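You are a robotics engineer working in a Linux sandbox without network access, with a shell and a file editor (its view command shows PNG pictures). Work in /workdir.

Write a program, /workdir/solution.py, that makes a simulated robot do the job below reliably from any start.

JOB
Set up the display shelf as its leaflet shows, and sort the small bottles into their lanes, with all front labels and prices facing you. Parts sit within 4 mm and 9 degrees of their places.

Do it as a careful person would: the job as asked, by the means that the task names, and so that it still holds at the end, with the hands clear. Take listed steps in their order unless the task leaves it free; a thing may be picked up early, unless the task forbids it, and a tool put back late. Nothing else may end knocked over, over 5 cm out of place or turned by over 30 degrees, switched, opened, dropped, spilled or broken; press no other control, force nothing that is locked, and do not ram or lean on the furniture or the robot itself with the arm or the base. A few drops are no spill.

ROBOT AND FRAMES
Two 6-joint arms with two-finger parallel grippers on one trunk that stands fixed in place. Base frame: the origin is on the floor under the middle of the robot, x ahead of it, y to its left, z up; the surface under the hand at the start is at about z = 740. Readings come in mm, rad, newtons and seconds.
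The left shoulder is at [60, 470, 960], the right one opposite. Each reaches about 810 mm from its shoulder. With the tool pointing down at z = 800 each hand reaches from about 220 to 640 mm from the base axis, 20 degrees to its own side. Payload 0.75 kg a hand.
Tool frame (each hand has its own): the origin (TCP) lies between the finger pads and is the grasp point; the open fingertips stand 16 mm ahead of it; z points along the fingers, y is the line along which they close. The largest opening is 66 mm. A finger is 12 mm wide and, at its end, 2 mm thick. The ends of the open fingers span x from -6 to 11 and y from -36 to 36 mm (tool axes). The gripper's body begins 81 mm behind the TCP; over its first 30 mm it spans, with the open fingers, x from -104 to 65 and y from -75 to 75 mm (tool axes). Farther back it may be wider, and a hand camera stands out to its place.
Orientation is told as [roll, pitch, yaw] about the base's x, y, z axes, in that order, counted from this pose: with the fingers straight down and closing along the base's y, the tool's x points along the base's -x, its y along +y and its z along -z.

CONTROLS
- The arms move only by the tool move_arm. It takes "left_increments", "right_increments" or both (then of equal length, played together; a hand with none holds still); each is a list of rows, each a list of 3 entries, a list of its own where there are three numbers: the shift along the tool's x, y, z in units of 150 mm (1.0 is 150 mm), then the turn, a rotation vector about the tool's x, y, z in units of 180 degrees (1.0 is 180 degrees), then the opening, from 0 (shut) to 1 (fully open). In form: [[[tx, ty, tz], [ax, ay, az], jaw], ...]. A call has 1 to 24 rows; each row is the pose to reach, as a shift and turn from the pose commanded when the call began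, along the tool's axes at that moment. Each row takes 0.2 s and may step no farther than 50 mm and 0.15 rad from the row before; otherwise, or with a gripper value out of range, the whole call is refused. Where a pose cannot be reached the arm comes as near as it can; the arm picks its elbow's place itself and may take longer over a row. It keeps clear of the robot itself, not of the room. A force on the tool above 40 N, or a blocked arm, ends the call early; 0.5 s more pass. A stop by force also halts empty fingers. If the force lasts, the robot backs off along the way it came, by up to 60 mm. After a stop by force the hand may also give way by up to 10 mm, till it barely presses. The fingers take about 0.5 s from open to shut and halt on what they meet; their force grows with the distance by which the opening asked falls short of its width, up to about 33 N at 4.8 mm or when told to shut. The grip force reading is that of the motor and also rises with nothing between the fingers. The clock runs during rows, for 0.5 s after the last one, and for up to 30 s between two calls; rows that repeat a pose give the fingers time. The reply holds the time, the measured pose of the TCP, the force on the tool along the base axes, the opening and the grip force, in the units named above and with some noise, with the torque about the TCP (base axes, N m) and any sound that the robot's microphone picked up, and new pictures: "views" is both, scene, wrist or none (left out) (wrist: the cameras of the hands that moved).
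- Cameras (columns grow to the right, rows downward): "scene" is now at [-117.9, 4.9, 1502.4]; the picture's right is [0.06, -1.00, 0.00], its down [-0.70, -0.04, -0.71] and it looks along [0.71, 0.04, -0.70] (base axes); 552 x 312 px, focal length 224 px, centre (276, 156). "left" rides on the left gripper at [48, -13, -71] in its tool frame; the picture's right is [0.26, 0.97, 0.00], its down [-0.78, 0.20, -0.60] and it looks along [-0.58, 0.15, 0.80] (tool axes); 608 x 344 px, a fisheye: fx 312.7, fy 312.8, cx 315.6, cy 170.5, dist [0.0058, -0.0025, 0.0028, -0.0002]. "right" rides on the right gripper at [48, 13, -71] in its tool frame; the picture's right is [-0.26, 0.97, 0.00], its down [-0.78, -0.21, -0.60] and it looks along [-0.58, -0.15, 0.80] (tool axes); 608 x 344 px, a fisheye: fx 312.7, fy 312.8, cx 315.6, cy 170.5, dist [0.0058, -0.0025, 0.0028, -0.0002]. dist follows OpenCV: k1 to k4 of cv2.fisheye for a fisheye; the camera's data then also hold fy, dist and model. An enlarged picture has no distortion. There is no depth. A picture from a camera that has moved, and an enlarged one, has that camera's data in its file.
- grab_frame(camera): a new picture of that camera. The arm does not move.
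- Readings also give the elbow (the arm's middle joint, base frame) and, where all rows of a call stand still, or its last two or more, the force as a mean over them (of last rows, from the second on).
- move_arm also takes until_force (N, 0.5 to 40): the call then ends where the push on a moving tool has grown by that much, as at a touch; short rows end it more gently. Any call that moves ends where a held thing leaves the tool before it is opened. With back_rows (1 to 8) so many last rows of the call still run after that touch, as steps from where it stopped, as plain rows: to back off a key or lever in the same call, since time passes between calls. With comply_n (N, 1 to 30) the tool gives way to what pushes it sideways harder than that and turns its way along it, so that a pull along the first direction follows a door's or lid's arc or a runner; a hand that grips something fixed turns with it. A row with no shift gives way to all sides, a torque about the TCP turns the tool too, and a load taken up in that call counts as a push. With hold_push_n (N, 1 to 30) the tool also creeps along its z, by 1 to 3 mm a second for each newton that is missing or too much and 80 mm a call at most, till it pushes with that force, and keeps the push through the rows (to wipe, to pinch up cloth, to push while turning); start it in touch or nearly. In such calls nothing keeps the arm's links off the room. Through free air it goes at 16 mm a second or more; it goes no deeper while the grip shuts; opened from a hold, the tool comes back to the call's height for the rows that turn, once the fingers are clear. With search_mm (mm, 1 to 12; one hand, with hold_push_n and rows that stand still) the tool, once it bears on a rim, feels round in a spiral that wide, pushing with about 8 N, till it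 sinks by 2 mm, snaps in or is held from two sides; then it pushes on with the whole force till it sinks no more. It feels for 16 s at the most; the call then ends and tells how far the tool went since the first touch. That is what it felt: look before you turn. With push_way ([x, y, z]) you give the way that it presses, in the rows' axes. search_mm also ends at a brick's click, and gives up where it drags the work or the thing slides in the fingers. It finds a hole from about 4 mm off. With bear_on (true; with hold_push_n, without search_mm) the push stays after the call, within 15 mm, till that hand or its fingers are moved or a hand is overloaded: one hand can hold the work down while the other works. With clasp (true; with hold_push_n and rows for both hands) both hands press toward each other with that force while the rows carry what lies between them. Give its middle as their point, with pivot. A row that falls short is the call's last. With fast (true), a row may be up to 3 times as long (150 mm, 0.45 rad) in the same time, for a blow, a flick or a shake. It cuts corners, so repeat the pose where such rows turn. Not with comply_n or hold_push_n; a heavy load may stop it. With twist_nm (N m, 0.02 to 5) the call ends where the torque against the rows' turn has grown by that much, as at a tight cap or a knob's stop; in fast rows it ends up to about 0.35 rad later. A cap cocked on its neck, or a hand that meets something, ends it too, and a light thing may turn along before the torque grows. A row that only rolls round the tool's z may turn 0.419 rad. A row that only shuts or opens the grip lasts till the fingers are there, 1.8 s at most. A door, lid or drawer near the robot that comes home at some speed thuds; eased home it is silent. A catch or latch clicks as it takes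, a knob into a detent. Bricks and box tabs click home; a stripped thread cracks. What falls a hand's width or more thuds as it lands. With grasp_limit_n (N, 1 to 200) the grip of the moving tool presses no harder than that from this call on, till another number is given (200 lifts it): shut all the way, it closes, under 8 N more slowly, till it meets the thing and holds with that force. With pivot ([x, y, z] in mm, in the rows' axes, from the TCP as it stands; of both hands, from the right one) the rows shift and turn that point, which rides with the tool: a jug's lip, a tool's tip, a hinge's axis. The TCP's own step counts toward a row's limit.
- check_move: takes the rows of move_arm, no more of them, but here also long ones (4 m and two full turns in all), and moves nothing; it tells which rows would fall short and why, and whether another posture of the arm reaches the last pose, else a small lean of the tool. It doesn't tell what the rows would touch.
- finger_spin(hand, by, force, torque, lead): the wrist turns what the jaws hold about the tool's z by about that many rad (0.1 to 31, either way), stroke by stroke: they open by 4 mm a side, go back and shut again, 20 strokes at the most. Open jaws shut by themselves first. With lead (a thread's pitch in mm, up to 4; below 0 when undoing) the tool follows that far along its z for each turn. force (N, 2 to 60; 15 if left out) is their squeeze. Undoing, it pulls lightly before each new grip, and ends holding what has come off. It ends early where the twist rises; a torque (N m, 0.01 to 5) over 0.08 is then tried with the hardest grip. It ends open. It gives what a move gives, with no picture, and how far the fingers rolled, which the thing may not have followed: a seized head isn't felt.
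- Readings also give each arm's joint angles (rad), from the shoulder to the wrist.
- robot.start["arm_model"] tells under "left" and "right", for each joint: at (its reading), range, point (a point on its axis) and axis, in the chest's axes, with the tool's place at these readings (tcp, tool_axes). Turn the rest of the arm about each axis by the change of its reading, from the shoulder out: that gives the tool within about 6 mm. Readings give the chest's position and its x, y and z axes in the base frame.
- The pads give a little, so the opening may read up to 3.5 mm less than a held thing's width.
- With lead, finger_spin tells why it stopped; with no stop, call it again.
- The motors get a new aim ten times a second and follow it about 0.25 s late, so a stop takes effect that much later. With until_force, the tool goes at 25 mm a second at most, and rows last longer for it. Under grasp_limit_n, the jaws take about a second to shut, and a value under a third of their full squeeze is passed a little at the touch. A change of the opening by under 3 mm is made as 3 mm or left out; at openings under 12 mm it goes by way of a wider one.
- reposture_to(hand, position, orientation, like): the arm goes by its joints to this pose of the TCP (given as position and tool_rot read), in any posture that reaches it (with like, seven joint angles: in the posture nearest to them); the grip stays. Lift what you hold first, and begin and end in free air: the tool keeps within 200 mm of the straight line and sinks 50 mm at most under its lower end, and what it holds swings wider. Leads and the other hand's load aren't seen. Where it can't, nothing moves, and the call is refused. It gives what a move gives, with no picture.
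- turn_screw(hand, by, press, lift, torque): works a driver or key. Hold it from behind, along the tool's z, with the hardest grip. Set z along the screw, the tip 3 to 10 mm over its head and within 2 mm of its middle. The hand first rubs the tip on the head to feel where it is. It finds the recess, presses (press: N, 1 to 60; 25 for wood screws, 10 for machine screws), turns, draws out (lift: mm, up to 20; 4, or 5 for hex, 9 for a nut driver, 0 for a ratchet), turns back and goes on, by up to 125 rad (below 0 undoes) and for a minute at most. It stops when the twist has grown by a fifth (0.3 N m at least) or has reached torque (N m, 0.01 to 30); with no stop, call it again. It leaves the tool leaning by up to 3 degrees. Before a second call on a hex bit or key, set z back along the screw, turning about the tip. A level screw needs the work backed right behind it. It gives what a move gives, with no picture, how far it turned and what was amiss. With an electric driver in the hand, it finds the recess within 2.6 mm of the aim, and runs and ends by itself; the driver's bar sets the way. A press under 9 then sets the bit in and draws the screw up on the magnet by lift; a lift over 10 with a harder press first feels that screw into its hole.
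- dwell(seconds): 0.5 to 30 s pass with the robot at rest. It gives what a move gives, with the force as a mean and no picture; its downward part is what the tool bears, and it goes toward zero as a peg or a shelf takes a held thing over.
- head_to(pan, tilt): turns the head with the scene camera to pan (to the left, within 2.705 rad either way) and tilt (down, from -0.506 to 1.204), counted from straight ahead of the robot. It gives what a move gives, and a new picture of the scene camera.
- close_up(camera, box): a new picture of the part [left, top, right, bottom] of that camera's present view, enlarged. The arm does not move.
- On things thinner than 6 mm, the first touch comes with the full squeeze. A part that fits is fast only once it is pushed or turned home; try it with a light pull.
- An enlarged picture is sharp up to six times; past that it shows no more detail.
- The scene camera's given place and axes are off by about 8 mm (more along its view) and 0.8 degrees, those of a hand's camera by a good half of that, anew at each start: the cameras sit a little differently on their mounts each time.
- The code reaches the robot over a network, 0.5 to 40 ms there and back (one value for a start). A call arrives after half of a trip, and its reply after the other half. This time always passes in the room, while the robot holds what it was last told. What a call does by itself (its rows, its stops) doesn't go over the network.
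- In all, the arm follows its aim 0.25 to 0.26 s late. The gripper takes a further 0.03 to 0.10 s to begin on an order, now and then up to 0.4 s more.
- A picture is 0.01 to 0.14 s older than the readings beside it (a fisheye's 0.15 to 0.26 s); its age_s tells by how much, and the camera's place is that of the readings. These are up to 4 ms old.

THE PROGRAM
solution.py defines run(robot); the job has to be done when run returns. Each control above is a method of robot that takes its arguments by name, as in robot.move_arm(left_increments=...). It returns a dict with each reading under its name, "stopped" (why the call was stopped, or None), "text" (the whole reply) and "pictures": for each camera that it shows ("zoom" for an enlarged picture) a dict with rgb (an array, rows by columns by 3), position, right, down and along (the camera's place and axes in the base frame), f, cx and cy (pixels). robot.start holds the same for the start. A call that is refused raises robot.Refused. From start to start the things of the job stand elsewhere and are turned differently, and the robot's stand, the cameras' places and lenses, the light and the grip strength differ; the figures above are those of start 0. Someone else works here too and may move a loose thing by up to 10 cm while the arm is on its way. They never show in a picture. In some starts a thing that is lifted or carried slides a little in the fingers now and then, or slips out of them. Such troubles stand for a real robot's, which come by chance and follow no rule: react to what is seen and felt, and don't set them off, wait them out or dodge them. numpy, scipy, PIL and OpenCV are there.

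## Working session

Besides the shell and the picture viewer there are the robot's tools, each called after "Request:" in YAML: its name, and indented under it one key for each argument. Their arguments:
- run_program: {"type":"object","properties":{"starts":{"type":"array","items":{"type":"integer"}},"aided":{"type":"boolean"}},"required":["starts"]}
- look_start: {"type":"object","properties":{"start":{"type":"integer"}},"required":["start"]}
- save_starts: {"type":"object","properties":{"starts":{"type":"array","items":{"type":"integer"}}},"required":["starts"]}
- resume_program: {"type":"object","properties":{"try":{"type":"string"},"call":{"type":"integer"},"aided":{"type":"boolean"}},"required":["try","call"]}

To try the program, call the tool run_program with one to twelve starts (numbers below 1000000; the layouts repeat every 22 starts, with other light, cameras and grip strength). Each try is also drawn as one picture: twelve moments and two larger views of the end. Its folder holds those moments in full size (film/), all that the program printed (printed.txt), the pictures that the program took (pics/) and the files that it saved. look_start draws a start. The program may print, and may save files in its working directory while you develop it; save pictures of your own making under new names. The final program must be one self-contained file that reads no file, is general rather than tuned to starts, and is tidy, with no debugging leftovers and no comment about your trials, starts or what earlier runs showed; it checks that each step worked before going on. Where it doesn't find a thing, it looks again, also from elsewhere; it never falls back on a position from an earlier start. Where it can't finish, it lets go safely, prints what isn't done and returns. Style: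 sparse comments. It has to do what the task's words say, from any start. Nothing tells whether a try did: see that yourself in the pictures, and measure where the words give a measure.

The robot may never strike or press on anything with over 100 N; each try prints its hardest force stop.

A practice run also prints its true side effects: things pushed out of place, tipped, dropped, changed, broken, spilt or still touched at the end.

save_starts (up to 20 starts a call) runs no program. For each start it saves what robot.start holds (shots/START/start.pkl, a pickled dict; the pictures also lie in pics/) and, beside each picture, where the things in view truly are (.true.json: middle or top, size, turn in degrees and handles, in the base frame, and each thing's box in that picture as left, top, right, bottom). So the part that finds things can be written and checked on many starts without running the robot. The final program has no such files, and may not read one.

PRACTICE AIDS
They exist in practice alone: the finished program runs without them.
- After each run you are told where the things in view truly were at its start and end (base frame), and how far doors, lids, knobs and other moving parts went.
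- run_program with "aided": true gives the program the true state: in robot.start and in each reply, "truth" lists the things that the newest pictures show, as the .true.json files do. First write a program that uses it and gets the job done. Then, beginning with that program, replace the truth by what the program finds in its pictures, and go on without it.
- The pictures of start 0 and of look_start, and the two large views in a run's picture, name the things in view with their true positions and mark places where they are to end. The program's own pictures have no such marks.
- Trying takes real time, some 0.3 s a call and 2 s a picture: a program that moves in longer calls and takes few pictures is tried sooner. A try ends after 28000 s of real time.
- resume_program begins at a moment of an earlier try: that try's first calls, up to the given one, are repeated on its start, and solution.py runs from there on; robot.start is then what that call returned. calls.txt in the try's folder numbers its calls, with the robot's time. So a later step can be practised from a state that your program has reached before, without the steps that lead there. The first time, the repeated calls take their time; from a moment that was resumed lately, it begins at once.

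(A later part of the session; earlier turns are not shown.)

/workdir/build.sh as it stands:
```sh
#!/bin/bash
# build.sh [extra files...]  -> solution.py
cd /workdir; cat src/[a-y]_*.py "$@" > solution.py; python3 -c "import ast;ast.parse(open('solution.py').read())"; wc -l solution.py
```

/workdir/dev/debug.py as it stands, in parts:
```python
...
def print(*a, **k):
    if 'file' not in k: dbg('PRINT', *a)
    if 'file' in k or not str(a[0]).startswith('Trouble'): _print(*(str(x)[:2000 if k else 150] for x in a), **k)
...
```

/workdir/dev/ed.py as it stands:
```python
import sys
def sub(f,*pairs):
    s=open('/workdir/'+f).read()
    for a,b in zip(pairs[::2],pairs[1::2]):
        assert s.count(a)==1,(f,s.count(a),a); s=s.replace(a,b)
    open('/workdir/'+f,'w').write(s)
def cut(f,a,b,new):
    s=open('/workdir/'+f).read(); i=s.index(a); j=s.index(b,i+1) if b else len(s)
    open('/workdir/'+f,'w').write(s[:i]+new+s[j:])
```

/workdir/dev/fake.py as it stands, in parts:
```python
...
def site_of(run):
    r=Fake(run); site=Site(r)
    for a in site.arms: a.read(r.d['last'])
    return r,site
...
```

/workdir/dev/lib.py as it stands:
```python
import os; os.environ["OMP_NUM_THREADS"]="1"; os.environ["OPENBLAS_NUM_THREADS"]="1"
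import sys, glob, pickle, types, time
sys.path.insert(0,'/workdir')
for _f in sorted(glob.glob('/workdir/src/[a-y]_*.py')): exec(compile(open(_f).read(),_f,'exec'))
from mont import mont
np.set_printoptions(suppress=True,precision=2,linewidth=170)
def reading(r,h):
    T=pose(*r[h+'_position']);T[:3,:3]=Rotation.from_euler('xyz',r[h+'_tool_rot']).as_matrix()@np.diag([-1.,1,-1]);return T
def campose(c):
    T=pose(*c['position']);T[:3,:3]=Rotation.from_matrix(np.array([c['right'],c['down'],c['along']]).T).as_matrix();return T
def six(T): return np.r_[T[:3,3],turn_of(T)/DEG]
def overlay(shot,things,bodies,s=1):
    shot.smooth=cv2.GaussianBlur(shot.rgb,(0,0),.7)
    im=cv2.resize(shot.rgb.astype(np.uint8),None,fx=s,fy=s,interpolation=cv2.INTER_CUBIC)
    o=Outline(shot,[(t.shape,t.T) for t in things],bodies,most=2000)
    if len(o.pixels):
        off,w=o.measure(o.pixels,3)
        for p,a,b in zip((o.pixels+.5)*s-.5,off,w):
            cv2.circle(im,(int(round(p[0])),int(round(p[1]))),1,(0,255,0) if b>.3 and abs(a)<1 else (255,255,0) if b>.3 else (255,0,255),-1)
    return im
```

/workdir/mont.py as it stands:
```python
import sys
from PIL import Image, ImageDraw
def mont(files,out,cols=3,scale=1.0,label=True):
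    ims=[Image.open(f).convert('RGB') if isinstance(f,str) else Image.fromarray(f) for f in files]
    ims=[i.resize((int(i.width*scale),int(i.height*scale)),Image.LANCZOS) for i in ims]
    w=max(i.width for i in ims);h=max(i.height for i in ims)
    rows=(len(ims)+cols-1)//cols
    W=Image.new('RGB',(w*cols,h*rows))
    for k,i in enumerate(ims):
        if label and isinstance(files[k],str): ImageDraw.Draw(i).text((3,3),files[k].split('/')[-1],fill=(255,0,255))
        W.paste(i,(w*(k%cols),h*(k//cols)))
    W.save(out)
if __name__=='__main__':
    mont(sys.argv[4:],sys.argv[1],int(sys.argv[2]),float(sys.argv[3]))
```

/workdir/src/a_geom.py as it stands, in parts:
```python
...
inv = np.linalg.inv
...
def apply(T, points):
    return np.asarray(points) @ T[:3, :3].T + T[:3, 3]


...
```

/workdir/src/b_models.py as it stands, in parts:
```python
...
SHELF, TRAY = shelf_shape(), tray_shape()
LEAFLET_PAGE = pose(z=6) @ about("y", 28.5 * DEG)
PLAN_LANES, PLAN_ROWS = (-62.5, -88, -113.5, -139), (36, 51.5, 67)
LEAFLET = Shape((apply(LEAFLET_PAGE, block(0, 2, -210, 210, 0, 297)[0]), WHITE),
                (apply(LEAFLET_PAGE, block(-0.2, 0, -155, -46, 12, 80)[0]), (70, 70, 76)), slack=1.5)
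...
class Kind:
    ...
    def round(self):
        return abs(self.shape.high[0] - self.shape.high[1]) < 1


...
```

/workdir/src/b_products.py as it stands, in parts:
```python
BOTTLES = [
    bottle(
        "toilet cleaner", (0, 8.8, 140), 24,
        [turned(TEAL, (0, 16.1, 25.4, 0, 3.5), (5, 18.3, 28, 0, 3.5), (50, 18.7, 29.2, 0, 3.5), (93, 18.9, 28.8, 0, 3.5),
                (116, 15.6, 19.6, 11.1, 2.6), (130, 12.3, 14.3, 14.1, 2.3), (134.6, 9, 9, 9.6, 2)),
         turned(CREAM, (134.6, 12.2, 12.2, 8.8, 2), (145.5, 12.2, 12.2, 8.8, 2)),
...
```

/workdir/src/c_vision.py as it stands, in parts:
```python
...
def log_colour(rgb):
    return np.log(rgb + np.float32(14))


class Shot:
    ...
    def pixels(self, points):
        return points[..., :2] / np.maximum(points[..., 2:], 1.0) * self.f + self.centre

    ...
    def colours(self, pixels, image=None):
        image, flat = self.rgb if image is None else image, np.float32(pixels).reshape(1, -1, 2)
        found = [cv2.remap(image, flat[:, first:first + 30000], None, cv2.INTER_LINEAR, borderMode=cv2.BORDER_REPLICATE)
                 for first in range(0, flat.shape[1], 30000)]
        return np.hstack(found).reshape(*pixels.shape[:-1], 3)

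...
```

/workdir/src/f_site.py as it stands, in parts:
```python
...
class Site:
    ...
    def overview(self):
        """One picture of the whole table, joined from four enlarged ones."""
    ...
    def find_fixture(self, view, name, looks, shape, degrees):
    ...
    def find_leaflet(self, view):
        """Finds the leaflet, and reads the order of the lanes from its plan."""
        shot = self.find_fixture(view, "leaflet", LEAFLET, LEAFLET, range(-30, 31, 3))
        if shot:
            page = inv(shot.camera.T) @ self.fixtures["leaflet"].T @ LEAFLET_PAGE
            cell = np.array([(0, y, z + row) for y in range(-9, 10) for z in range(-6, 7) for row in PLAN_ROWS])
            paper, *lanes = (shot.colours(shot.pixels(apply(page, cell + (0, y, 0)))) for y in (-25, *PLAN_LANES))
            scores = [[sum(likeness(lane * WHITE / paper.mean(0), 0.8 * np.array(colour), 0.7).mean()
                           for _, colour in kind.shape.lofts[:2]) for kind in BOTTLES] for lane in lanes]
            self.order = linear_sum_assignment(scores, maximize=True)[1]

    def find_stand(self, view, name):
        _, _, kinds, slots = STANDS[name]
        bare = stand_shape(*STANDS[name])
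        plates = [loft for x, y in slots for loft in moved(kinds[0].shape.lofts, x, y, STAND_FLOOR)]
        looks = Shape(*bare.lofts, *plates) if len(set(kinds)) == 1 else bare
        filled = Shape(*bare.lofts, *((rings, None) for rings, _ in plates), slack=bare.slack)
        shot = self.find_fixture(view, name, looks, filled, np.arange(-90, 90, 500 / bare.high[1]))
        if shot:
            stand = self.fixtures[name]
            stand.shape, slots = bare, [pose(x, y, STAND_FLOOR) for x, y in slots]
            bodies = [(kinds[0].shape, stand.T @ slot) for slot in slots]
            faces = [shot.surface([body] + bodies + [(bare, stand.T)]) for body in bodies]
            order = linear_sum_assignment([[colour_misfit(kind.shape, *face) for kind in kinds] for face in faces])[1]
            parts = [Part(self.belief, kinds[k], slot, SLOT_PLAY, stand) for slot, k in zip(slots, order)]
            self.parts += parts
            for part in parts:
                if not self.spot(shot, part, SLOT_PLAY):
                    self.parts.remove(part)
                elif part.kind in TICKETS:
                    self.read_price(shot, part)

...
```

```bash
cd /workdir; cat src/g_job.py dev/debug.py dev/fake.py
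```

```text
# ---------------------------------------------------------------- handling

SLIDE = spread(4, 1, 4, 1.5, 5, 1.5)


def foot_of(part):
    half = part.shape.high[1] if part.kind.cap is None else 0
    return np.array([(0, half, 0), (0, -half, 0)])


def foot_error(part, seat):
    """How far the ends of a part's foot are from their places, in the seat's axes."""
    return apply(inv(seat.T) @ part.T, foot_of(part)) - foot_of(part)


def sits(part, seat, distance, degrees):
    middle = pose(z=part.shape.high[2] / 2)
    off, angle = apart(part.T @ middle, seat.T @ middle)
    return off < distance and angle < degrees * DEG


def pinched(kind, local):
    """A part's pose in the hand, once the fingers have centred it and squared it to their pads."""
    if kind.cap is None:
        pivot, turn = np.array([FINGER_X, 0, 7]), np.cross(local[:3, 0], (0, np.sign(local[1, 0]), 0))
        pivot -= local[:3, 0] * apply(inv(local), pivot)[0]
    else:
        pivot, turn = apply(local, kind.cap), np.cross(local[:3, 2], local[:3, 2] * (1, 0, 1))
    return pose(*pivot * (1, 0, 1), turn=turn) @ pose(*-pivot) @ local


def hover(part, hand):
    """The hand's pose lifted till its fingertips are clear above a part."""
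    tips = apply(hand, finger_shape(0).edges[:, 0])[:, 2].min()
    return pose(z=np.clip(apply(part.T, part.shape.wire)[:, 2].max() + 14 - tips, 25, 70)) @ hand


class Handler:
    """Moves the hands, and picks up and puts down parts."""

    def __init__(self, site):
        self.site, self.arms, self.resting = site, site.arms, set()

    def clear_view(self):
        for arm in self.arms:
            here = arm.hand.T[:2, 3]
            arm.go(pose(*here - 80 * unit(here - arm.shoulder[:2, 3]), 1080) @ DOWN, free=False)
            arm.go(arm.rest, free=False)
            arm.anchor()
            self.resting.add(arm)

    def travel(self, arm, goal, margins=(18, 10, 5)):
        """Moves an empty hand to a pose, with the other arm out of the way."""
        if goal is not arm.rest:
            self.rest(*(other for other in self.arms if other is not arm))
            self.resting.discard(arm)
        for margin in margins:
            path = find_path(arm, arm.hand.T, goal, arm.hand.shape.wire, self.site.obstacles(), margin)
            if path:
                for waypoint in legs(arm, path + [goal]):
                    arm.go(waypoint, 1.0 if margin > 15 else 0.5)
                return
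        raise Trouble(f"the {arm.side} hand has no free way")

    def rest(self, *arms):
        for arm in arms:
            if arm not in self.resting:
                self.travel(arm, arm.rest)
                arm.anchor()
                self.resting.add(arm)

    def calibrate(self, arm):
        """Looks at the fingers and the shelf from several postures, which shows the arm's and its camera's errors."""
        site, side = self.site, np.sign(arm.shoulder[1, 3])
        views = [(-70, 110, 190, 0, -5), (-10, 170, 160, -70, 0), (-60, 40, 150, 25, 0), (-70, 120, 110, -40, 25),
                 (-40, 130, 130, -20, -15), (-90, 150, 170, -30, 10), (-50, 90, 210, 10, 0)]
        seen = 0
        for x, y, z, spin, tilt in views:
            goal = site.fixtures["shelf"].T @ pose(x, side * y, z) @ about("z", side * spin * DEG)
            goal = goal @ about("y", -tilt * DEG) @ DOWN
            for _ in range(8):
                if arm.solve(goal[None])[1][0] < 0.12:
                    away = unit(goal[:3, 3] - arm.shoulder[:3, 3])
                    goal[:3, :3] = pose(turn=np.cross(away, (0, 0, 0.12)))[:3, :3] @ goal[:3, :3]
                    goal[:2, 3] -= 12 * away[:2]
            margin = 25 if seen else 45
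            goals = raised(goal, range(0, 100, 10))
            free = arm_gaps(arm, goals, arm.hand.shape.wire, site.obstacles(), margin) >= margin
            if not free.any():
                continue
            self.travel(arm, goals[free.argmax()], (margin, margin - 8))
            shot = site.hand_shot(arm)
            fingers = fit(shot, [arm.hand], lambda: [(arm.hand.shape, arm.hand.T)], 0.7) or 0
            seen += (site.fit(shot, site.landmarks(), 0.6) or 0) >= 0.6 and fingers >= 0.7
            if seen == 4:
                return
        if seen < 2:
            raise Trouble(f"the {arm.side} hand's camera does not find the shelf")

    def settle(self, arm, goal, points, tolerance, tries=5):
        """Corrects the hand till these points of it are where the goal has them; height counts less."""
        for _ in range(tries):
            off = norm((apply(goal, points) - apply(arm.hand.T, points)) * (1, 1, 0.45), axis=-1).max()
            if off < tolerance and apart(goal, arm.hand.T)[1] < 1.5 * DEG:
                break
            arm.go(goal, 0.35)

    def look_at(self, arm, part, wider, centre=np.eye(4)):
        """Tells whether the hand's or the head's camera finds a part about where it is thought to be."""
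        site = self.site
        near = site.spot(site.hand_look(arm), part, wider, centre)
        far = site.spot(site.scene_shot(part), part, wider, centre)
        return bool(near or far)

    def pick(self, arm, part, grasp):
        site, kind, planned = self.site, part.kind, part.T
        arm.opening = approach_opening(kind)
        self.travel(arm, hover(part, part.T @ grasp))
        part.loosen(spread(0.5, 0.5, 0.1, 0.1, 0.1, 0.3))
        if not self.look_at(arm, part, spread(3, 3, 0.5, 0.3, 0.3, 4)):
            site.parts.remove(part)
            raise Trouble(f"the {part.name} is not where it was")
        if apart(part.T, planned)[0] > 8 or apart(part.T, planned)[1] > 10 * DEG:
            return
        self.settle(arm, hover(part, part.T @ grasp), (0, 0, 10), 3.0)
        self.settle(arm, part.T @ grasp, (0, 0, 10), 1.5)
        arm.grip(0)
        if not max(kind.thickness - 5, 0.8) < arm.width < kind.thickness + 5:
            arm.grip(approach_opening(kind))
            raise Trouble(f"the fingers missed the {part.name}")
        arm.held = part
        part.reset(pinched(kind, inv(arm.hand.T) @ part.T), np.zeros(6), arm.hand)
        part.loosen(spread(1, 0.6, 1, 0.7, 1.5, 0.4 if kind.cap is None else 1.5), inv(part.local))
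        arm.go(pose(z=30) @ arm.hand.T, 0.25, free=False)
        self.look_at_held(arm)

    def look_at_held(self, arm):
        part = arm.held
        part.loosen(SLIDE / 6, inv(part.local))
        if arm.width < 0.8 or not self.look_at(arm, part, SLIDE, inv(part.local)):
            raise Trouble(f"the {part.name} is not seen in the fingers")

    def carry(self, arm, seat):
        """Brings a held part over a seat; tells whether it stayed as it was in the fingers."""
        part, held = arm.held, arm.held.local
        for margin in (18, 12, 7):
            path = carry_path(arm, part.kind, arm.hand.T, inv(held), seat, self.site.obstacles(part), margin)
            for waypoint in legs(arm, path or []):
                arm.go(waypoint, 0.7 if margin > 10 else 0.4)
                self.look_at_held(arm)
                if apart(held, part.local)[0] > 6 or apart(held, part.local)[1] > 8 * DEG:
                    return False
            if path:
                return True
        raise Trouble(f"there is no free way for the {part.name}")

    def put(self, arm, seat):
        part = arm.held
        for attempt in range(4):
            for offset in seat.approach[-2 if attempt else 1:]:
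                self.settle(arm, seat.at(offset) @ inv(part.local), apply(part.local, foot_of(part)), 2.0)
                self.look_at_held(arm)
                tolerance = 1.0 if offset is seat.approach[-1] else 2.0
                self.settle(arm, seat.at(offset) @ inv(part.local), apply(part.local, foot_of(part)), tolerance, 7)
            for depth in (3, 7, 11):
                arm.go(seat.at((0, 0, -depth)) @ inv(part.local), 0.15, free=False)
                if foot_error(part, seat)[:, 2].max() < 2:
                    break
            self.look_at_held(arm)
            if (np.abs(foot_error(part, seat)) < (2.2, 2.2, 3.5)).all():
                return self.release(arm, seat)
        self.settle(arm, seat.at(seat.approach[-2]) @ inv(part.local), (0, 0, 0), 3.0)
        raise Trouble(f"the {part.name} does not go into its place")

    def release(self, arm, seat):
        part, arm.held = arm.held, None
        base = np.eye(4) if seat.holder is None else seat.holder.T
        part.reset(inv(base) @ part.T, spread(1.5, 1.5, 1.5, 2, 2, 2), seat.holder)
        part.pin(seat.holder, seat.local, seat.play)
        arm.go(arm.hand.T, free=False)
        arm.grip(approach_opening(part.kind))
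        arm.go(hover(part, arm.hand.T), 0.35)
        if not self.look_at(arm, part, spread(2, 2, 2, 2, 2, 3)):
            self.site.parts.remove(part)
            raise Trouble(f"the {part.name} did not stay where it was put")


def legs(arm, path):
    return [waypoint for last, waypoint in zip([arm.hand.T] + path, path) if not np.allclose(last, waypoint, atol=1e-3)]


# ---------------------------------------------------------------- the job

@dataclass(eq=False)
class Step:
    kind: Kind
    seat: Seat
    place: str
    part: Part = None

    def both_ways(self, seats):
        return [seat.turned(angle) for seat in seats for angle in (0, np.pi)[:1 + self.kind.reversible]]

    def met_by(self, part, distance=3.0, degrees=6.0):
        return any(sits(part, seat, distance, degrees) for seat in self.both_ways([self.seat]))


class Job:
    def __init__(self, robot):
        self.site = Site(robot)
        self.arms, self.handler, self.steps = self.site.arms, Handler(self.site), []

    def run(self):
        self.handler.clear_view()
        complete = self.site.search(self.site.overview())
        if "shelf" not in self.site.fixtures or self.site.order is None:
            complete = self.look_around()
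        if "shelf" not in self.site.fixtures or self.site.order is None:
            raise Trouble("the shelf or its leaflet is not to be found")
        for arm in self.arms:
            self.handler.calibrate(arm)
        if not complete:
            self.look_around()
        self.steps = self.leaflet_steps()
        for _ in range(3):
            for step in self.steps:
                self.do(step)
            self.review()
            if all(step.part for step in self.steps):
                return

    def leaflet_steps(self):
        """Within each of the leaflet's steps the place farthest from the stock comes first."""
        site, shelf = self.site, self.site.fixtures["shelf"]
        drop_in = [(-5, 0, 46), (-4, 0, 16), (-0.5, 0, 15)]
        dividers = [Step(DIVIDER, Seat(shelf, pose(DIVIDER_X, y - LANE / 2, DECK) @ about("z", np.pi / 2), drop_in, SLOT_PLAY),
                         f"right of lane {lane + 1}") for lane, y in enumerate(LANES[:-1])]
        guard = [Step(GUARD, Seat(shelf, pose(0, 0, DECK), [(-3, 0, 72), (-1, 0, 42), (0, 0, 29)], SLOT_PLAY), "in its slot")]
        tickets = [Step(TICKETS[k], Seat(shelf, pose(TICKET_X, y, DECK), SLOT_APPROACH, SLOT_PLAY), f"at lane {lane + 1}")
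                   for lane, (k, y) in enumerate(zip(site.order, LANES))]
        for group, name in ((dividers, "divider stand"), (tickets, "ticket stand")):
            group.sort(key=lambda step: -apart(step.seat.T, site.fixtures.get(name, shelf).T)[0])
        lower = [(-25, -10, 75), (-5, 0, 66), (-5, 0, 19), (0, 0, 17), (0, 0, 4)]
        return dividers + guard + tickets + [
            Step(BOTTLES[k], Seat(shelf, pose(x, y, DECK), lower, BOTTLE_PLAY), f"in the {row} of lane {lane + 1}")
            for lane, (k, y) in enumerate(zip(site.order, LANES)) for x, row in zip(BOTTLE_XS, ("back", "middle", "front"))]

    def relays(self, step, part):
        """Free seats where a part can be set down for a new grip: slots for plates, bare table for bottles."""
        site = self.site
        if part.kind.cap is not None:
            places = np.array([pose(*place) for place in site.bare]).reshape(-1, 4, 4)
            places = places[np.min([shape.distance(apply(inv(T), places[:, :3, 3] + (0, 0, 5)))
                                    for shape, T in site.obstacles(part)], 0) > 60]
            chosen = {norm(places[:, :2, 3] - (290, y), axis=1).argmin() for y in (-160, 0, 160) if len(places)}
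            return [Seat(None, places[k] @ turn, [(0, 0, 30), (0, 0, 6)], BOTTLE_PLAY)
                    for k in chosen for turn in turns_on(0, range(0, 360, 30))]
        seats = [other.seat for other in self.steps if np.array_equal(other.kind.shape.high, part.shape.high)]
        seats += [Seat(site.fixtures[name], pose(x, y, STAND_FLOOR), SLOT_APPROACH, SLOT_PLAY)
                  for name, (_, _, kinds, slots) in STANDS.items() if part.kind in kinds and name in site.fixtures
                  for x, y in slots]
        return step.both_ways([seat for seat in seats if seat is not step.seat and all(
            apart(other.T, seat.T)[0] > 15 for other in site.parts if other is not part)])

    def plan(self, step, part):
        return plan_hop(self.arms, part, step.both_ways([step.seat]), self.relays(step, part), self.site.obstacles(part))

    def loose(self):
        return [part for part in self.site.parts if all(part is not step.part for step in self.steps)]

    def do(self, step):
        """Works on a step till its part sits in its place."""
        troubles = 0
        for _ in range(30):
            arm = next((arm for arm in self.arms if arm.held), None)
            parts = [arm.held] if arm else [part for part in self.loose() if part.kind is step.kind]
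            step.part = step.part or next((part for part in parts if not arm and step.met_by(part)), None)
            if step.part:
                return
            try:
                parts = [part for part in parts if step.met_by(part, 30, 360)] or parts
                hop = min(filter(None, (self.plan(step, part) for part in parts)), key=lambda hop: hop.cost, default=None)
                if not hop:
                    raise Trouble(f"no {step.kind.name} can be brought {step.place}")
                if not arm:
                    self.handler.pick(hop.arm, hop.part, hop.grasp)
                elif self.handler.carry(arm, hop.seat):
                    self.handler.put(arm, hop.seat)
            except Trouble as trouble:
                print(f"Trouble: {trouble}.")
                troubles += 1
                self.recover()
                if troubles > 5:
                    break
        raise Trouble(f"the {step.kind.name} does not get {step.place}")

    def recover(self):
        for arm in self.arms:
            if arm.held:
                arm.grip(0)
                if arm.width > 0.8:
                    return
                self.site.parts.remove(arm.held)
                arm.held = None
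        self.review()

    def review(self):
        """Checks every part with the arms out of the way, and searches for those that are gone."""
        site = self.site
        self.handler.rest(*self.arms)
        waiting = list(site.parts)
        while waiting:
            group = [part for part in waiting if apart(part.T, waiting[0].T)[0] < 220]
            shot = site.scene_shot(*group)
            for part in group:
                waiting.remove(part)
                if site.spot(shot, part, spread(2, 2, 0.3, 0.3, 0.3, 3)) is False:
                    site.parts.remove(part)
        for step in self.steps:
            if step.part not in site.parts or not step.met_by(step.part, 3.6, 8.0):
                step.part = None
        if any(map(site.lacks, STOCK)):
            self.look_around()

    def look_around(self):
        """Searches with the head's camera, and then with the hands' cameras from above."""
        site = self.site
        self.handler.rest(*self.arms)
        if site.search(site.overview()):
            return True
        for arm, (x, y, spin) in itertools.product(self.arms, ((480, 420, 0), (440, 200, -40), (280, 300, 0))):
            side = np.sign(arm.shoulder[1, 3])
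            self.handler.travel(arm, pose(x, side * y, 1040) @ about("z", side * spin * DEG) @ about("y", 0.1) @ DOWN)
            if site.search(site.hand_look(arm)):
                return True
        return False

    def leave(self):
        """Sets down what a hand still holds, as low as it can, and clears the hands."""
        for arm in self.arms:
            if arm.held:
                part = arm.held
                lower = raised(arm.hand.T, range(0, -300, -3))
                points = np.vstack([arm.hand.shape.wire, apply(part.local, part.shape.wire)])
                arm.go(lower[max(np.argmax(arm_gaps(arm, lower, points, self.site.obstacles(part)) < 1) - 1, 0)], 0.3, False)
                part.reset(part.T, UPRIGHT)
                arm.held = None
                arm.grip(approach_opening(part.kind))
        self.handler.rest(*self.arms)


def run(robot):
    job = Job(robot)
    for stage in (job.run, job.leave):
        try:
            stage()
        except Trouble as trouble:
            print(f"Stopped: {trouble}.")
    undone = [f"the {step.kind.name} {step.place}" for step in job.steps if not step.part]
    print("The display is set up." if job.steps and not undone else "Not done: " + (", ".join(undone) or "the whole job"))


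# ================================================================ dev only
import pickle, traceback, os, sys
np.set_printoptions(suppress=True, precision=1, linewidth=200)
_LOG = open('log.txt', 'w', buffering=1); _S = dict(n=0, t=0., truth=[], shots=0, site=None, t0=time.time())
os.makedirs('snap', exist_ok=True)
def dbg(*a): print('[%d %.0f]' % (_S['n'], _S['t']), *a, file=_LOG)
def six(T): return np.r_[T[:3, 3], turn_of(T) / DEG]
class Spy:
    def __init__(s, r): s.r, s.start, s.Refused = r, r.start, r.Refused
    def __getattr__(s, name):
        def call(**k):
            _S['n'] += 1
            r = getattr(s.r, name)(**k); _S['t'] = r.get('time', _S['t']); _S['last'] = r
            if r.get('truth'): _S['truth'] = r['truth']
            if r.get('stopped') or any(w in r['text'] for w in ('reach', 'sound', 'thud', 'heard')): dbg('TEXT', r['stopped'], [l for l in r['text'].split('\n') if not l.startswith(('left_', 'right_', 'chest', 'head', 'time'))])
            return r
        return call
def true_err(part):
    c = apply(part.T, (0, 0, part.shape.high[2] / 2)); w = part.name.split()
    ts = [t for t in _S['truth'] if w[0] in t['name'] and ('ticket' in t['name']) == ('ticket' in part.name)]
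    if not ts: return ''
    t = min(ts, key=lambda t: norm(c - t['centre']))
    if norm(c - t['centre']) > 25: return ''
    return 'est-true %s yaw %.0f tilt %.0f/%s' % (c - t['centre'], (yaw_of(part.T) / DEG - t['yaw'] - 90 + 180) % 360 - 180, lean_of(part.T) / DEG, t.get('tilt'))
def _wrap(cls, name, after=None, before=None):
    f = getattr(cls, name)
    def g(*a, **k):
        c = before(*a, **k) if before else None
        r = f(*a, **k)
        if after: after(c, r, *a, **k)
        return r
    setattr(cls, name, g)
def _snap(shot):
    s = _S['site']
    if s is None or not hasattr(shot, 'id'): return
    fr = list(s.fixtures.values()) + s.parts
    pickle.dump(dict(f=shot.f, centre=shot.centre, cam=shot.camera.T, name=shot.camera.name, things=[(t.name, t.T) for t in fr], truth=_S['truth'], q={a.side: (a.hand.q, a.way, a.camera.local, a.shoulder) for a in s.arms},
        arms=[(a.side, a.hand.T, a.width, [T for _, T in a.bodies()], fr.index(a.held) if a.held in fr else None) for a in s.arms]), open('snap/%d.pkl' % shot.id, 'wb'))
def _shot(c, shot, site, *a, **k):
    _S['site'] = site; shot.id = _S['n'] if shot.size[0] < 700 else 10000 + _S['n']
    cv2.imwrite('snap/%d.png' % shot.id, shot.rgb[..., ::-1].astype(np.uint8)); _snap(shot)
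_wrap(Site, 'close_up', _shot); _wrap(Site, 'overview', _shot)
_fit = fit
def fit(shot, things, bodies, least, keep=True):
    A = inv(shot.camera.T) @ things[0].T; C = shot.camera.T; t = time.process_time()
    r = _fit(shot, things, bodies, least)
    d = six(inv(A) @ inv(shot.camera.T) @ things[0].T) if len(things) == 1 else six(inv(C) @ shot.camera.T)
    if keep:
        dbg('   fit', shot.camera.name, things[0].name if len(things) == 1 else '%d things' % len(things), r and round(r, 2), *(['FAIL'] if r is None or r < least else [d]), true_err(things[0]) if isinstance(things[0], Part) else '', '%.1fs' % (time.process_time() - t))
        _snap(shot)
    return r
def _go(c, r, arm, goal, pace=1., free=True, **k):
    dbg('      go', arm.side, goal[:3, 3].round(), 'err', arm.hand.T[:3, 3] - goal[:3, 3], turn_of(arm.hand.T @ inv(goal)) / DEG, 'w', arm.width, '' if free else 'F%s' % _S['last'].get(arm.side + '_force'))
_wrap(Arm, 'go', _go)
_wrap(Arm, 'grip', lambda c, r, arm, o, *a, **k: dbg('   grip', arm.side, o, arm.width, _S['last'].get(arm.side + '_finger_force'), 'shift', six(inv(c) @ arm.hand.T)), lambda arm, *a, **k: arm.hand.T)
_wrap(Handler, 'pick', None, lambda job, arm, part, grasp: dbg('PICK', arm.side, part.name, six(part.T).round(), 'tool z', (part.T @ grasp)[:3, 2].round(2).tolist(), 'x', (part.T @ grasp)[:3, 0].round(2).tolist(), 'at', grasp[:3, 3].round(), 'room %.2f' % arm.solve((part.T @ grasp)[None])[1][0]))
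_wrap(Handler, 'carry', None, lambda job, arm, seat: dbg('CARRY', arm.side, arm.held.name, six(seat.T).round()))
_wrap(Handler, 'put', None, lambda job, arm, seat: dbg('  put'))
_wrap(Handler, 'look_at_held', lambda L, r, job, arm: (apart(L, arm.held.local)[0] > 4 or apart(L, arm.held.local)[1] > .05) and dbg('SLID', six(inv(L) @ arm.held.local)), lambda job, arm: arm.held.local)
_wrap(Handler, 'release', lambda p, r, job, arm, seat: dbg('DONE', p.name, six(inv(seat.T) @ p.T), true_err(p), 'wall %.0f cpu %.0f' % (time.time() - _S['t0'], time.process_time())),
      lambda job, arm, seat: dbg('   release', foot_error(arm.held, seat).ravel(), six(inv(seat.T) @ arm.held.T)[3:]) or arm.held)
_wrap(Job, 'plan', lambda t, h, job, step, part: dbg('  plan', part.name, h and round(h.cost, 1), '%.1fs' % (time.process_time() - t)), lambda *a: time.process_time())
_wrap(Site, 'read_label', lambda y, r, s, shot, p: dbg('   label %.0f doubt %.0f' % ((yaw_of(p.T) - y) / DEG, p.doubt / DEG)), lambda s, shot, p: yaw_of(p.T))
_wrap(Site, 'search', lambda c, r, s, v: dbg('SEARCH', v.id, r, len(s.fixtures), {k.name for k in STOCK if s.lacks(k)}, s.order))
def _rev(c, r, job):
    dbg('REVIEW', ' '.join('%s' % (s.part and '%.1f/%.0f' % min((apart(s.part.T @ pose(z=s.part.shape.high[2] / 2), e.T @ pose(z=s.part.shape.high[2] / 2))[0].round(1), apart(s.part.T, e.T)[1] / DEG) for e in s.both_ways([s.seat]))) for s in job.steps), 'shelf', six(job.site.fixtures['shelf'].T))
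_wrap(Job, 'review', _rev)
_print = print
def print(*a, **k):
    if 'file' not in k: dbg('PRINT', *a)
    if 'file' in k or not str(a[0]).startswith('Trouble'): _print(*(str(x)[:2000 if k else 150] for x in a), **k)
_run = run
def run(robot):
    try: _run(Spy(robot))
    except Exception: dbg(traceback.format_exc()); _print(traceback.format_exc()[-400:])
from lib import *
class Fake:
    def __init__(s,run):
        s.d=d=pickle.load(open(f'/workdir/runs/{run}/tiles.pkl','rb')); s.start=d['start']; L=d['lens']; s.n=0
        s.f=L['f']*5.5; s.c=np.array([L['cx'],L['cy']])*5.5-.5; J=np.full((1716,3036,3),np.nan,np.float32)
        for rgb,f,c in d['tiles'][::-1]:
            k=s.f/f; P=cv2.warpAffine(rgb.astype(np.float32),np.c_[np.eye(2)*k,s.c-c*k],J.shape[1::-1],flags=cv2.INTER_CUBIC,borderValue=3*[np.nan]); b=np.isfinite(J+P)
            J=np.where(np.isnan(J),P*(J[b].sum()+1)/(P[b].sum()+1),J)
        s.J=J[tuple(distance_transform_edt(np.isnan(J[...,0]),return_indices=True)[1])]
    def head_to(s,**k): return dict(pictures=dict(scene=s.d['lens']))
    def close_up(s,camera,box):
        s.n+=1;L=s.d['lens']; z=552/(box[2]-box[0]); f=L['f']*z; c=(np.array([L['cx'],L['cy']])-box[:2])*z; k=f/s.f
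        return dict(pictures=dict(zoom=dict(rgb=cv2.warpAffine(s.J,np.c_[np.eye(2)*k,c-.5-s.c*k],(552,312)).clip(0,255),f=f,cx=c[0],cy=c[1])))
def site_of(run):
    r=Fake(run); site=Site(r)
    for a in site.arms: a.read(r.d['last'])
    return r,site
if __name__=='__main__':
  verbose='v' in sys.argv
  if verbose:
    _f=fit
    last=[0];_d=detect
    def detect(*a,**k):
        r=_d(*a,**k); print('\nDET',' '.join('%.2f(%d,%d)'%(s,T[0,3],T[1,3]) for s,T in r[:7]),end=''); return r
    def fit(shot,things,bodies,least):
        a=things[0].name[:4]+'(%d,%d)'%tuple(things[0].T[:2,3]); r=_f(shot,things,bodies,least)
        print(('; '+a if a!=last[0] else '')+' %d'%((r or 0)*100),end=''); last[0]=a; return r
  import lib; lib.fit=fit; lib.detect=detect
  for S in sys.argv[1:]:
    if S=='v': continue
    r,site=site_of('012_start'+S); t=time.time(); o=site.overview(); ok=site.search(o)
    print(S,ok,list(site.fixtures),len(site.parts),'lacks',{k.name for k in STOCK if site.lacks(k)},'order',site.order,'bare',len(site.bare),'pics',r.n,'%.0fs'%(time.time()-t))
    E=[]
    for t in r.start['truth']:
        p=min(site.parts,key=lambda p:norm(apply(p.T,(0,0,p.shape.high[2]/2))-t['centre']))
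        E.append(np.r_[apply(p.T,(0,0,p.shape.high[2]/2))-t['centre'],(yaw_of(p.T)/DEG-t['yaw'])%(180 if p.kind.reversible else 360)-90])
        if p.name not in t['name']: print('WRONG',p.name,t['name'])
    print(np.array(E).T[[0,1,3]].round().astype(int)); print([(p.name[:3],round(yaw_of(p.T)/DEG),round(p.doubt/DEG)) for p in site.parts if p.kind.cap is not None and (p.T[1,3]<0 or p.kind.round)])
    cv2.imwrite(f'/workdir/m{S}.png',overlay(o,[*site.fixtures.values(),*site.parts],site.bodies(site.camera),1.6)[...,::-1])
```

```bash
cd /workdir/dev; cat lib.py snap.py; cat > t18.py <<'E'
from fake import *
import lib
ims=[]
for S in (66,74,76,79,83,87):
    r,site=site_of('012_start%d'%S); o=site.overview()
    site.find_fixture(o,'shelf',SHELF,SHELF,range(-42,43,3))
    shot=site.find_fixture(o,'leaflet',LEAFLET,LEAFLET,range(-30,31,3))
    L=site.fixtures['leaflet']; print(S,six(inv(site.fixtures['shelf'].T)@L.T) if 'six' in dir() else (inv(site.fixtures['shelf'].T)@L.T)[:3,3].round(1))
    page = inv(shot.camera.T) @ L.T @ LEAFLET_PAGE
    g=np.array([[(0,y,z) for y in np.arange(20,-200,-.5)] for z in np.arange(110,-10,-.5)])
    ims.append(shot.colours(shot.pixels(apply(page,g))))
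cv2.imwrite('/workdir/m.png',np.vstack([np.hstack(ims[:3]),np.hstack(ims[3:])])[...,::-1].astype(np.uint8))
E
rm -f ../m*.png; python3 t18.py
```

```text
import os; os.environ["OMP_NUM_THREADS"]="1"; os.environ["OPENBLAS_NUM_THREADS"]="1"
import sys, glob, pickle, types, time
sys.path.insert(0,'/workdir')
for _f in sorted(glob.glob('/workdir/src/[a-y]_*.py')): exec(compile(open(_f).read(),_f,'exec'))
from mont import mont
np.set_printoptions(suppress=True,precision=2,linewidth=170)
def reading(r,h):
    T=pose(*r[h+'_position']);T[:3,:3]=Rotation.from_euler('xyz',r[h+'_tool_rot']).as_matrix()@np.diag([-1.,1,-1]);return T
def campose(c):
    T=pose(*c['position']);T[:3,:3]=Rotation.from_matrix(np.array([c['right'],c['down'],c['along']]).T).as_matrix();return T
def six(T): return np.r_[T[:3,3],turn_of(T)/DEG]
def overlay(shot,things,bodies,s=1):
    shot.smooth=cv2.GaussianBlur(shot.rgb,(0,0),.7)
    im=cv2.resize(shot.rgb.astype(np.uint8),None,fx=s,fy=s,interpolation=cv2.INTER_CUBIC)
    o=Outline(shot,[(t.shape,t.T) for t in things],bodies,most=2000)
    if len(o.pixels):
        off,w=o.measure(o.pixels,3)
        for p,a,b in zip((o.pixels+.5)*s-.5,off,w):
            cv2.circle(im,(int(round(p[0])),int(round(p[1]))),1,(0,255,0) if b>.3 and abs(a)<1 else (255,255,0) if b>.3 else (255,0,255),-1)
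    return im
from lib import *
KINDS={k.name:k for k in [DIVIDER,GUARD,*TICKETS,*BOTTLES]}
KINDS.update({k.name.split()[0]+' ticket':k for k in TICKETS})
def shape_of(n): return KINDS[n].shape if n in KINDS else stand_shape(*STANDS[n]) if n in STANDS else {'shelf':SHELF,'leaflet':LEAFLET}.get(n,TRAY)
def load(run,i,B=None):
    d=pickle.load(open(f'/workdir/runs/{run}/snap/{i}.pkl','rb'));B=B or Belief()
    s=Shot(dict(rgb=cv2.imread(f'/workdir/runs/{run}/snap/{i}.png')[...,::-1],f=d['f'],cx=d['centre'][0]+.5,cy=d['centre'][1]+.5),Frame(B,d['cam'],spread(.3,.3,.3,.05,.05,.05),name=d['name']))
    d['th']=[types.SimpleNamespace(name=n,T=T,shape=shape_of(n)) for n,T in d['things']]
    d['rob']=[]
    for side,T,w,bs,held in d['arms']: d['rob']+=[(finger_shape(w),T)]+([] if side==d['name'] else list(zip((PALM,LINK,LINK),bs)))
    return s,d
if __name__=='__main__':
    ims=[];sc=float(sys.argv[2])
    for a in sys.argv[3:]:
        s,d=load(sys.argv[1],int(a.rstrip('r')))
        ims.append(cv2.resize(s.rgb.astype(np.uint8),None,fx=sc,fy=sc,interpolation=cv2.INTER_AREA) if a[-1]=='r' else overlay(s,d['th'],[(t.shape,t.T) for t in d['th']]+d['rob'],sc))
    mont(ims,'/workdir/m.png',min(len(ims),max(1,int(1900/(608*sc)))))
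66 [281.45  88.12  -0.     0.     0.    -0.26]
74 [293.82  37.47  -0.     0.     0.     5.39]
76 [303.25 118.92   0.     0.    -0.    -1.9 ]
79 [283.08 -29.74   0.    -0.    -0.    -2.14]
83 [313.83 -36.36  -0.     0.     0.    -2.09]
87 [293.46  64.77  -0.    -0.     0.    -0.  ]
```

View /workdir/m.png

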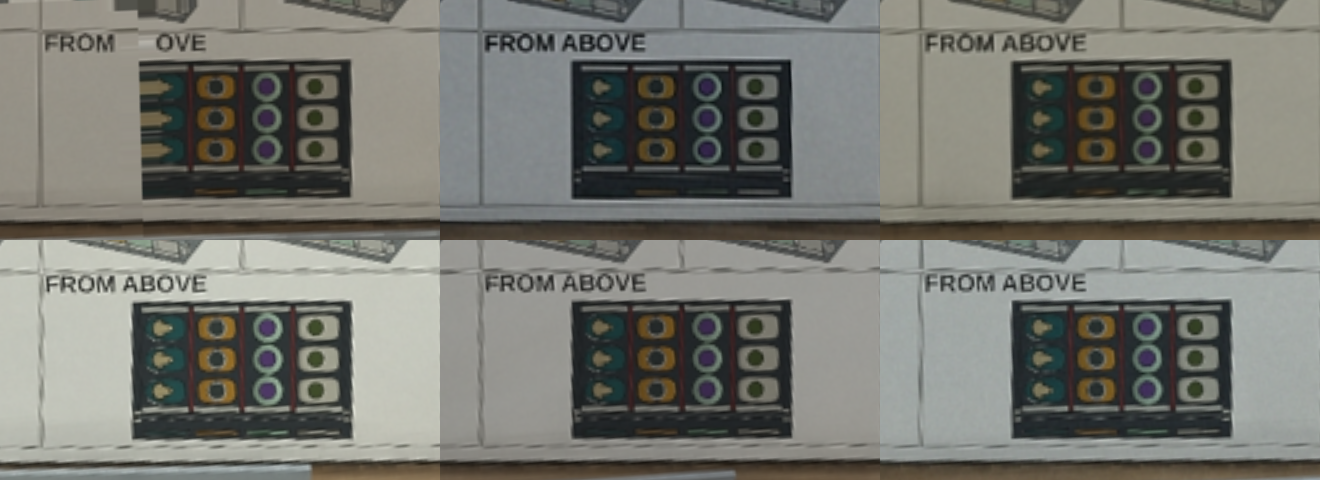

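```bash
cd /workdir/dev; python3 - <<'E'
from ed import *
cut('src/f_site.py','            cell = np.array([(0, y, z + row)','    def find_stand','''            cell = np.array([(0, y, z + row) for y in range(-8, 9) for z in range(-5, 6) for row in PLAN_ROWS])
            lanes = [shot.colours(shot.pixels(apply(page, cell + (0, y, 0)))).mean(0) for y in PLAN_LANES]
            tops = [np.average([colour for _, colour in kind.shape.lofts[:2]], 0, (3, 1)) for kind in BOTTLES]
            misses = log_colour(np.array(lanes))[:, None] - log_colour(np.array(tops))
            self.order = linear_sum_assignment(misses.var(2) + 0.1 * misses.mean(2) ** 2)[1]

''')
E
cat > t18.py <<'E'
from fake import *
for S in (66,74,76,79,83,87):
    r,site=site_of('012_start%d'%S); o=site.overview()
    site.find_fixture(o,'shelf',SHELF,SHELF,range(-42,43,3)); site.find_leaflet(o); print(site.order)
E
python3 t18.py; cd ..; sed -n 150,175p src/f_site.py; ./build.sh dev/debug.py
```

```text
[0 1 2 3]
[0 1 2 3]
[0 1 2 3]
[0 1 2 3]
[0 1 2 3]
[0 1 2 3]
        if "leaflet" not in self.fixtures:
            self.find_leaflet(view)
        self.find_bottles(view)
        for name in STANDS:
            if name not in self.fixtures:
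                self.find_stand(view, name)
        if view.camera is self.camera:
            self.find_bare_table(view)
        return {"shelf", "leaflet", *STANDS} <= set(self.fixtures) and not any(map(self.lacks, STOCK))

    def find_fixture(self, view, name, looks, shape, degrees):
        for _, T in detect(view, looks, turns_on(TABLE_Z, degrees), 10):
            if not inside_any(self.fixtures.values(), shape, T):
                before = self.belief.save()
                fixture = self.fixtures[name] = Frame(self.belief, T, UPRIGHT * (12, 12, 1, 1, 1, 6), None, shape, name)
                self.fit(view, [fixture], 0.3)
                fixture.loosen(UPRIGHT)
                shot = self.closer(view, fixture)
                if (self.fit(shot, [fixture]) or 0) > 0.55:
                    return shot
                del self.fixtures[name]
                self.belief.restore(before)
        return None

    def find_leaflet(self, view):
        """Finds the leaflet, and reads the order of the lanes from its plan."""
1800 solution.py
```

Request:
run_program:
  starts: [1,3]
  aided: true

```text
start 1: the program ran to its end; ended at 504 s after 439 calls; force stops 0; side effects: none; picture: runs/013_start1/film.png
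truly, at the start (base frame, mm): lane divider middle [266.0, 258.0, 775.0], turned -91.0 degrees; lane divider middle [300.0, 258.0, 775.0], turned -91.0 degrees; lane divider middle [334.0, 257.0, 775.0], turned -91.0 degrees; front guard middle [644.0, 61.0, 768.0], turned -94.0 degrees; toilet cleaner ticket middle [410.0, -286.0, 771.0], turned -104.0 degrees; bathroom cleaner ticket middle [386.0, -181.0, 771.0], turned -104.0 degrees; bleach ticket middle [363.0, -274.0, 771.0], turned -104.0 degrees; floor cleaner ticket middle [433.0, -192.0, 771.0], turned -104.0 degrees; small bleach bottle middle [524.0, 525.0, 837.0], turned 49.0 degrees; small toilet cleaner bottle middle [523.0, 438.0, 829.0], turned -83.0 degrees; small floor cleaner bottle middle [523.0, 349.0, 829.0], turned 81.0 degrees; small bathroom cleaner bottle middle [602.0, 524.0, 829.0], turned -105.0 degrees; small toilet cleaner bottle middle [602.0, 435.0, 829.0], turned 104.0 degrees; small bleach bottle middle [601.0, 348.0, 837.0], turned -161.0 degrees; small bathroom cleaner bottle middle [547.0, -195.0, 829.0], turned 97.0 degrees; small floor cleaner bottle middle [548.0, -283.0, 829.0], turned -99.0 degrees
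truly, at the end (base frame, mm): lane divider middle [495.0, -10.0, 784.0], turned -180.0 degrees; lane divider middle [496.0, 143.0, 783.0], turned -180.0 degrees; lane divider middle [494.0, 63.0, 784.0], turned -180.0 degrees; front guard middle [418.0, -71.0, 789.0], turned -54.0 degrees; toilet cleaner ticket middle [411.0, -285.0, 771.0], turned -104.0 degrees; bathroom cleaner ticket middle [386.0, -181.0, 771.0], turned -104.0 degrees; bleach ticket middle [363.0, -274.0, 771.0], turned -104.0 degrees; floor cleaner ticket middle [429.0, -191.0, 771.0], turned -104.0 degrees; small bleach bottle middle [524.0, 525.0, 837.0], turned 49.0 degrees; small toilet cleaner bottle middle [523.0, 438.0, 829.0], turned -83.0 degrees; small floor cleaner bottle middle [523.0, 349.0, 829.0], turned 81.0 degrees; small bathroom cleaner bottle middle [602.0, 524.0, 829.0], turned -105.0 degrees; small toilet cleaner bottle middle [602.0, 435.0, 829.0], turned 104.0 degrees; small bleach bottle middle [601.0, 348.0, 837.0], turned -161.0 degrees; small bathroom cleaner bottle middle [547.0, -195.0, 829.0], turned 97.0 degrees; small floor cleaner bottle middle [548.0, -283.0, 829.0], turned -99.0 degrees
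Stopped: the front guard does not get in its slot.
Not done: the front guard in its slot, the toilet cleaner ticket at lane 1, the bathroom cleaner ticket at lane 2, the bleach ticket at lane 3, the fl

start 3: the program ran to its end; ended at 101 s after 74 calls; force stops 0; side effects: none; picture: runs/013_start3/film.png
truly, at the start (base frame, mm): lane divider middle [336.0, 259.0, 775.0], turned -92.0 degrees; lane divider middle [370.0, 258.0, 775.0], turned -92.0 degrees; lane divider middle [404.0, 256.0, 775.0], turned -92.0 degrees; front guard middle [637.0, -8.0, 768.0], turned -93.0 degrees; toilet cleaner ticket middle [349.0, -389.0, 771.0], turned -105.0 degrees; bathroom cleaner ticket middle [328.0, -284.0, 771.0], turned -105.0 degrees; bleach ticket middle [303.0, -377.0, 771.0], turned -105.0 degrees; floor cleaner ticket middle [374.0, -297.0, 771.0], turned -105.0 degrees; small bleach bottle middle [520.0, 421.0, 837.0], turned 53.0 degrees; small toilet cleaner bottle middle [523.0, 335.0, 829.0], turned -79.0 degrees; small floor cleaner bottle middle [527.0, 245.0, 829.0], turned 85.0 degrees; small bathroom cleaner bottle middle [598.0, 425.0, 829.0], turned -101.0 degrees; small toilet cleaner bottle middle [602.0, 336.0, 829.0], turned 108.0 degrees; small bleach bottle middle [605.0, 249.0, 837.0], turned -157.0 degrees; small bathroom cleaner bottle middle [532.0, -282.0, 829.0], turned 96.0 degrees; small floor cleaner bottle middle [532.0, -370.0, 829.0], turned -100.0 degrees
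truly, at the end (base frame, mm): lane divider middle [336.0, 259.0, 775.0], turned -92.0 degrees; lane divider middle [370.0, 258.0, 775.0], turned -92.0 degrees; lane divider middle [404.0, 256.0, 775.0], turned -92.0 degrees; front guard middle [637.0, -8.0, 768.0], turned -93.0 degrees; toilet cleaner ticket middle [349.0, -389.0, 771.0], turned -105.0 degrees; bathroom cleaner ticket middle [328.0, -284.0, 771.0], turned -105.0 degrees; bleach ticket middle [303.0, -377.0, 771.0], turned -105.0 degrees; floor cleaner ticket middle [374.0, -297.0, 771.0], turned -105.0 degrees; small bleach bottle middle [520.0, 421.0, 837.0], turned 53.0 degrees; small toilet cleaner bottle middle [523.0, 335.0, 829.0], turned -79.0 degrees; small floor cleaner bottle middle [527.0, 245.0, 829.0], turned 85.0 degrees; small bathroom cleaner bottle middle [598.0, 425.0, 829.0], turned -101.0 degrees; small toilet cleaner bottle middle [602.0, 336.0, 829.0], turned 108.0 degrees; small bleach bottle middle [605.0, 249.0, 837.0], turned -157.0 degrees; small bathroom cleaner bottle middle [532.0, -282.0, 829.0], turned 96.0 degrees; small floor cleaner bottle middle [532.0, -370.0, 829.0], turned -100.0 degrees
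Stopped: the right hand's camera does not find the shelf.
Not done: the whole job
```

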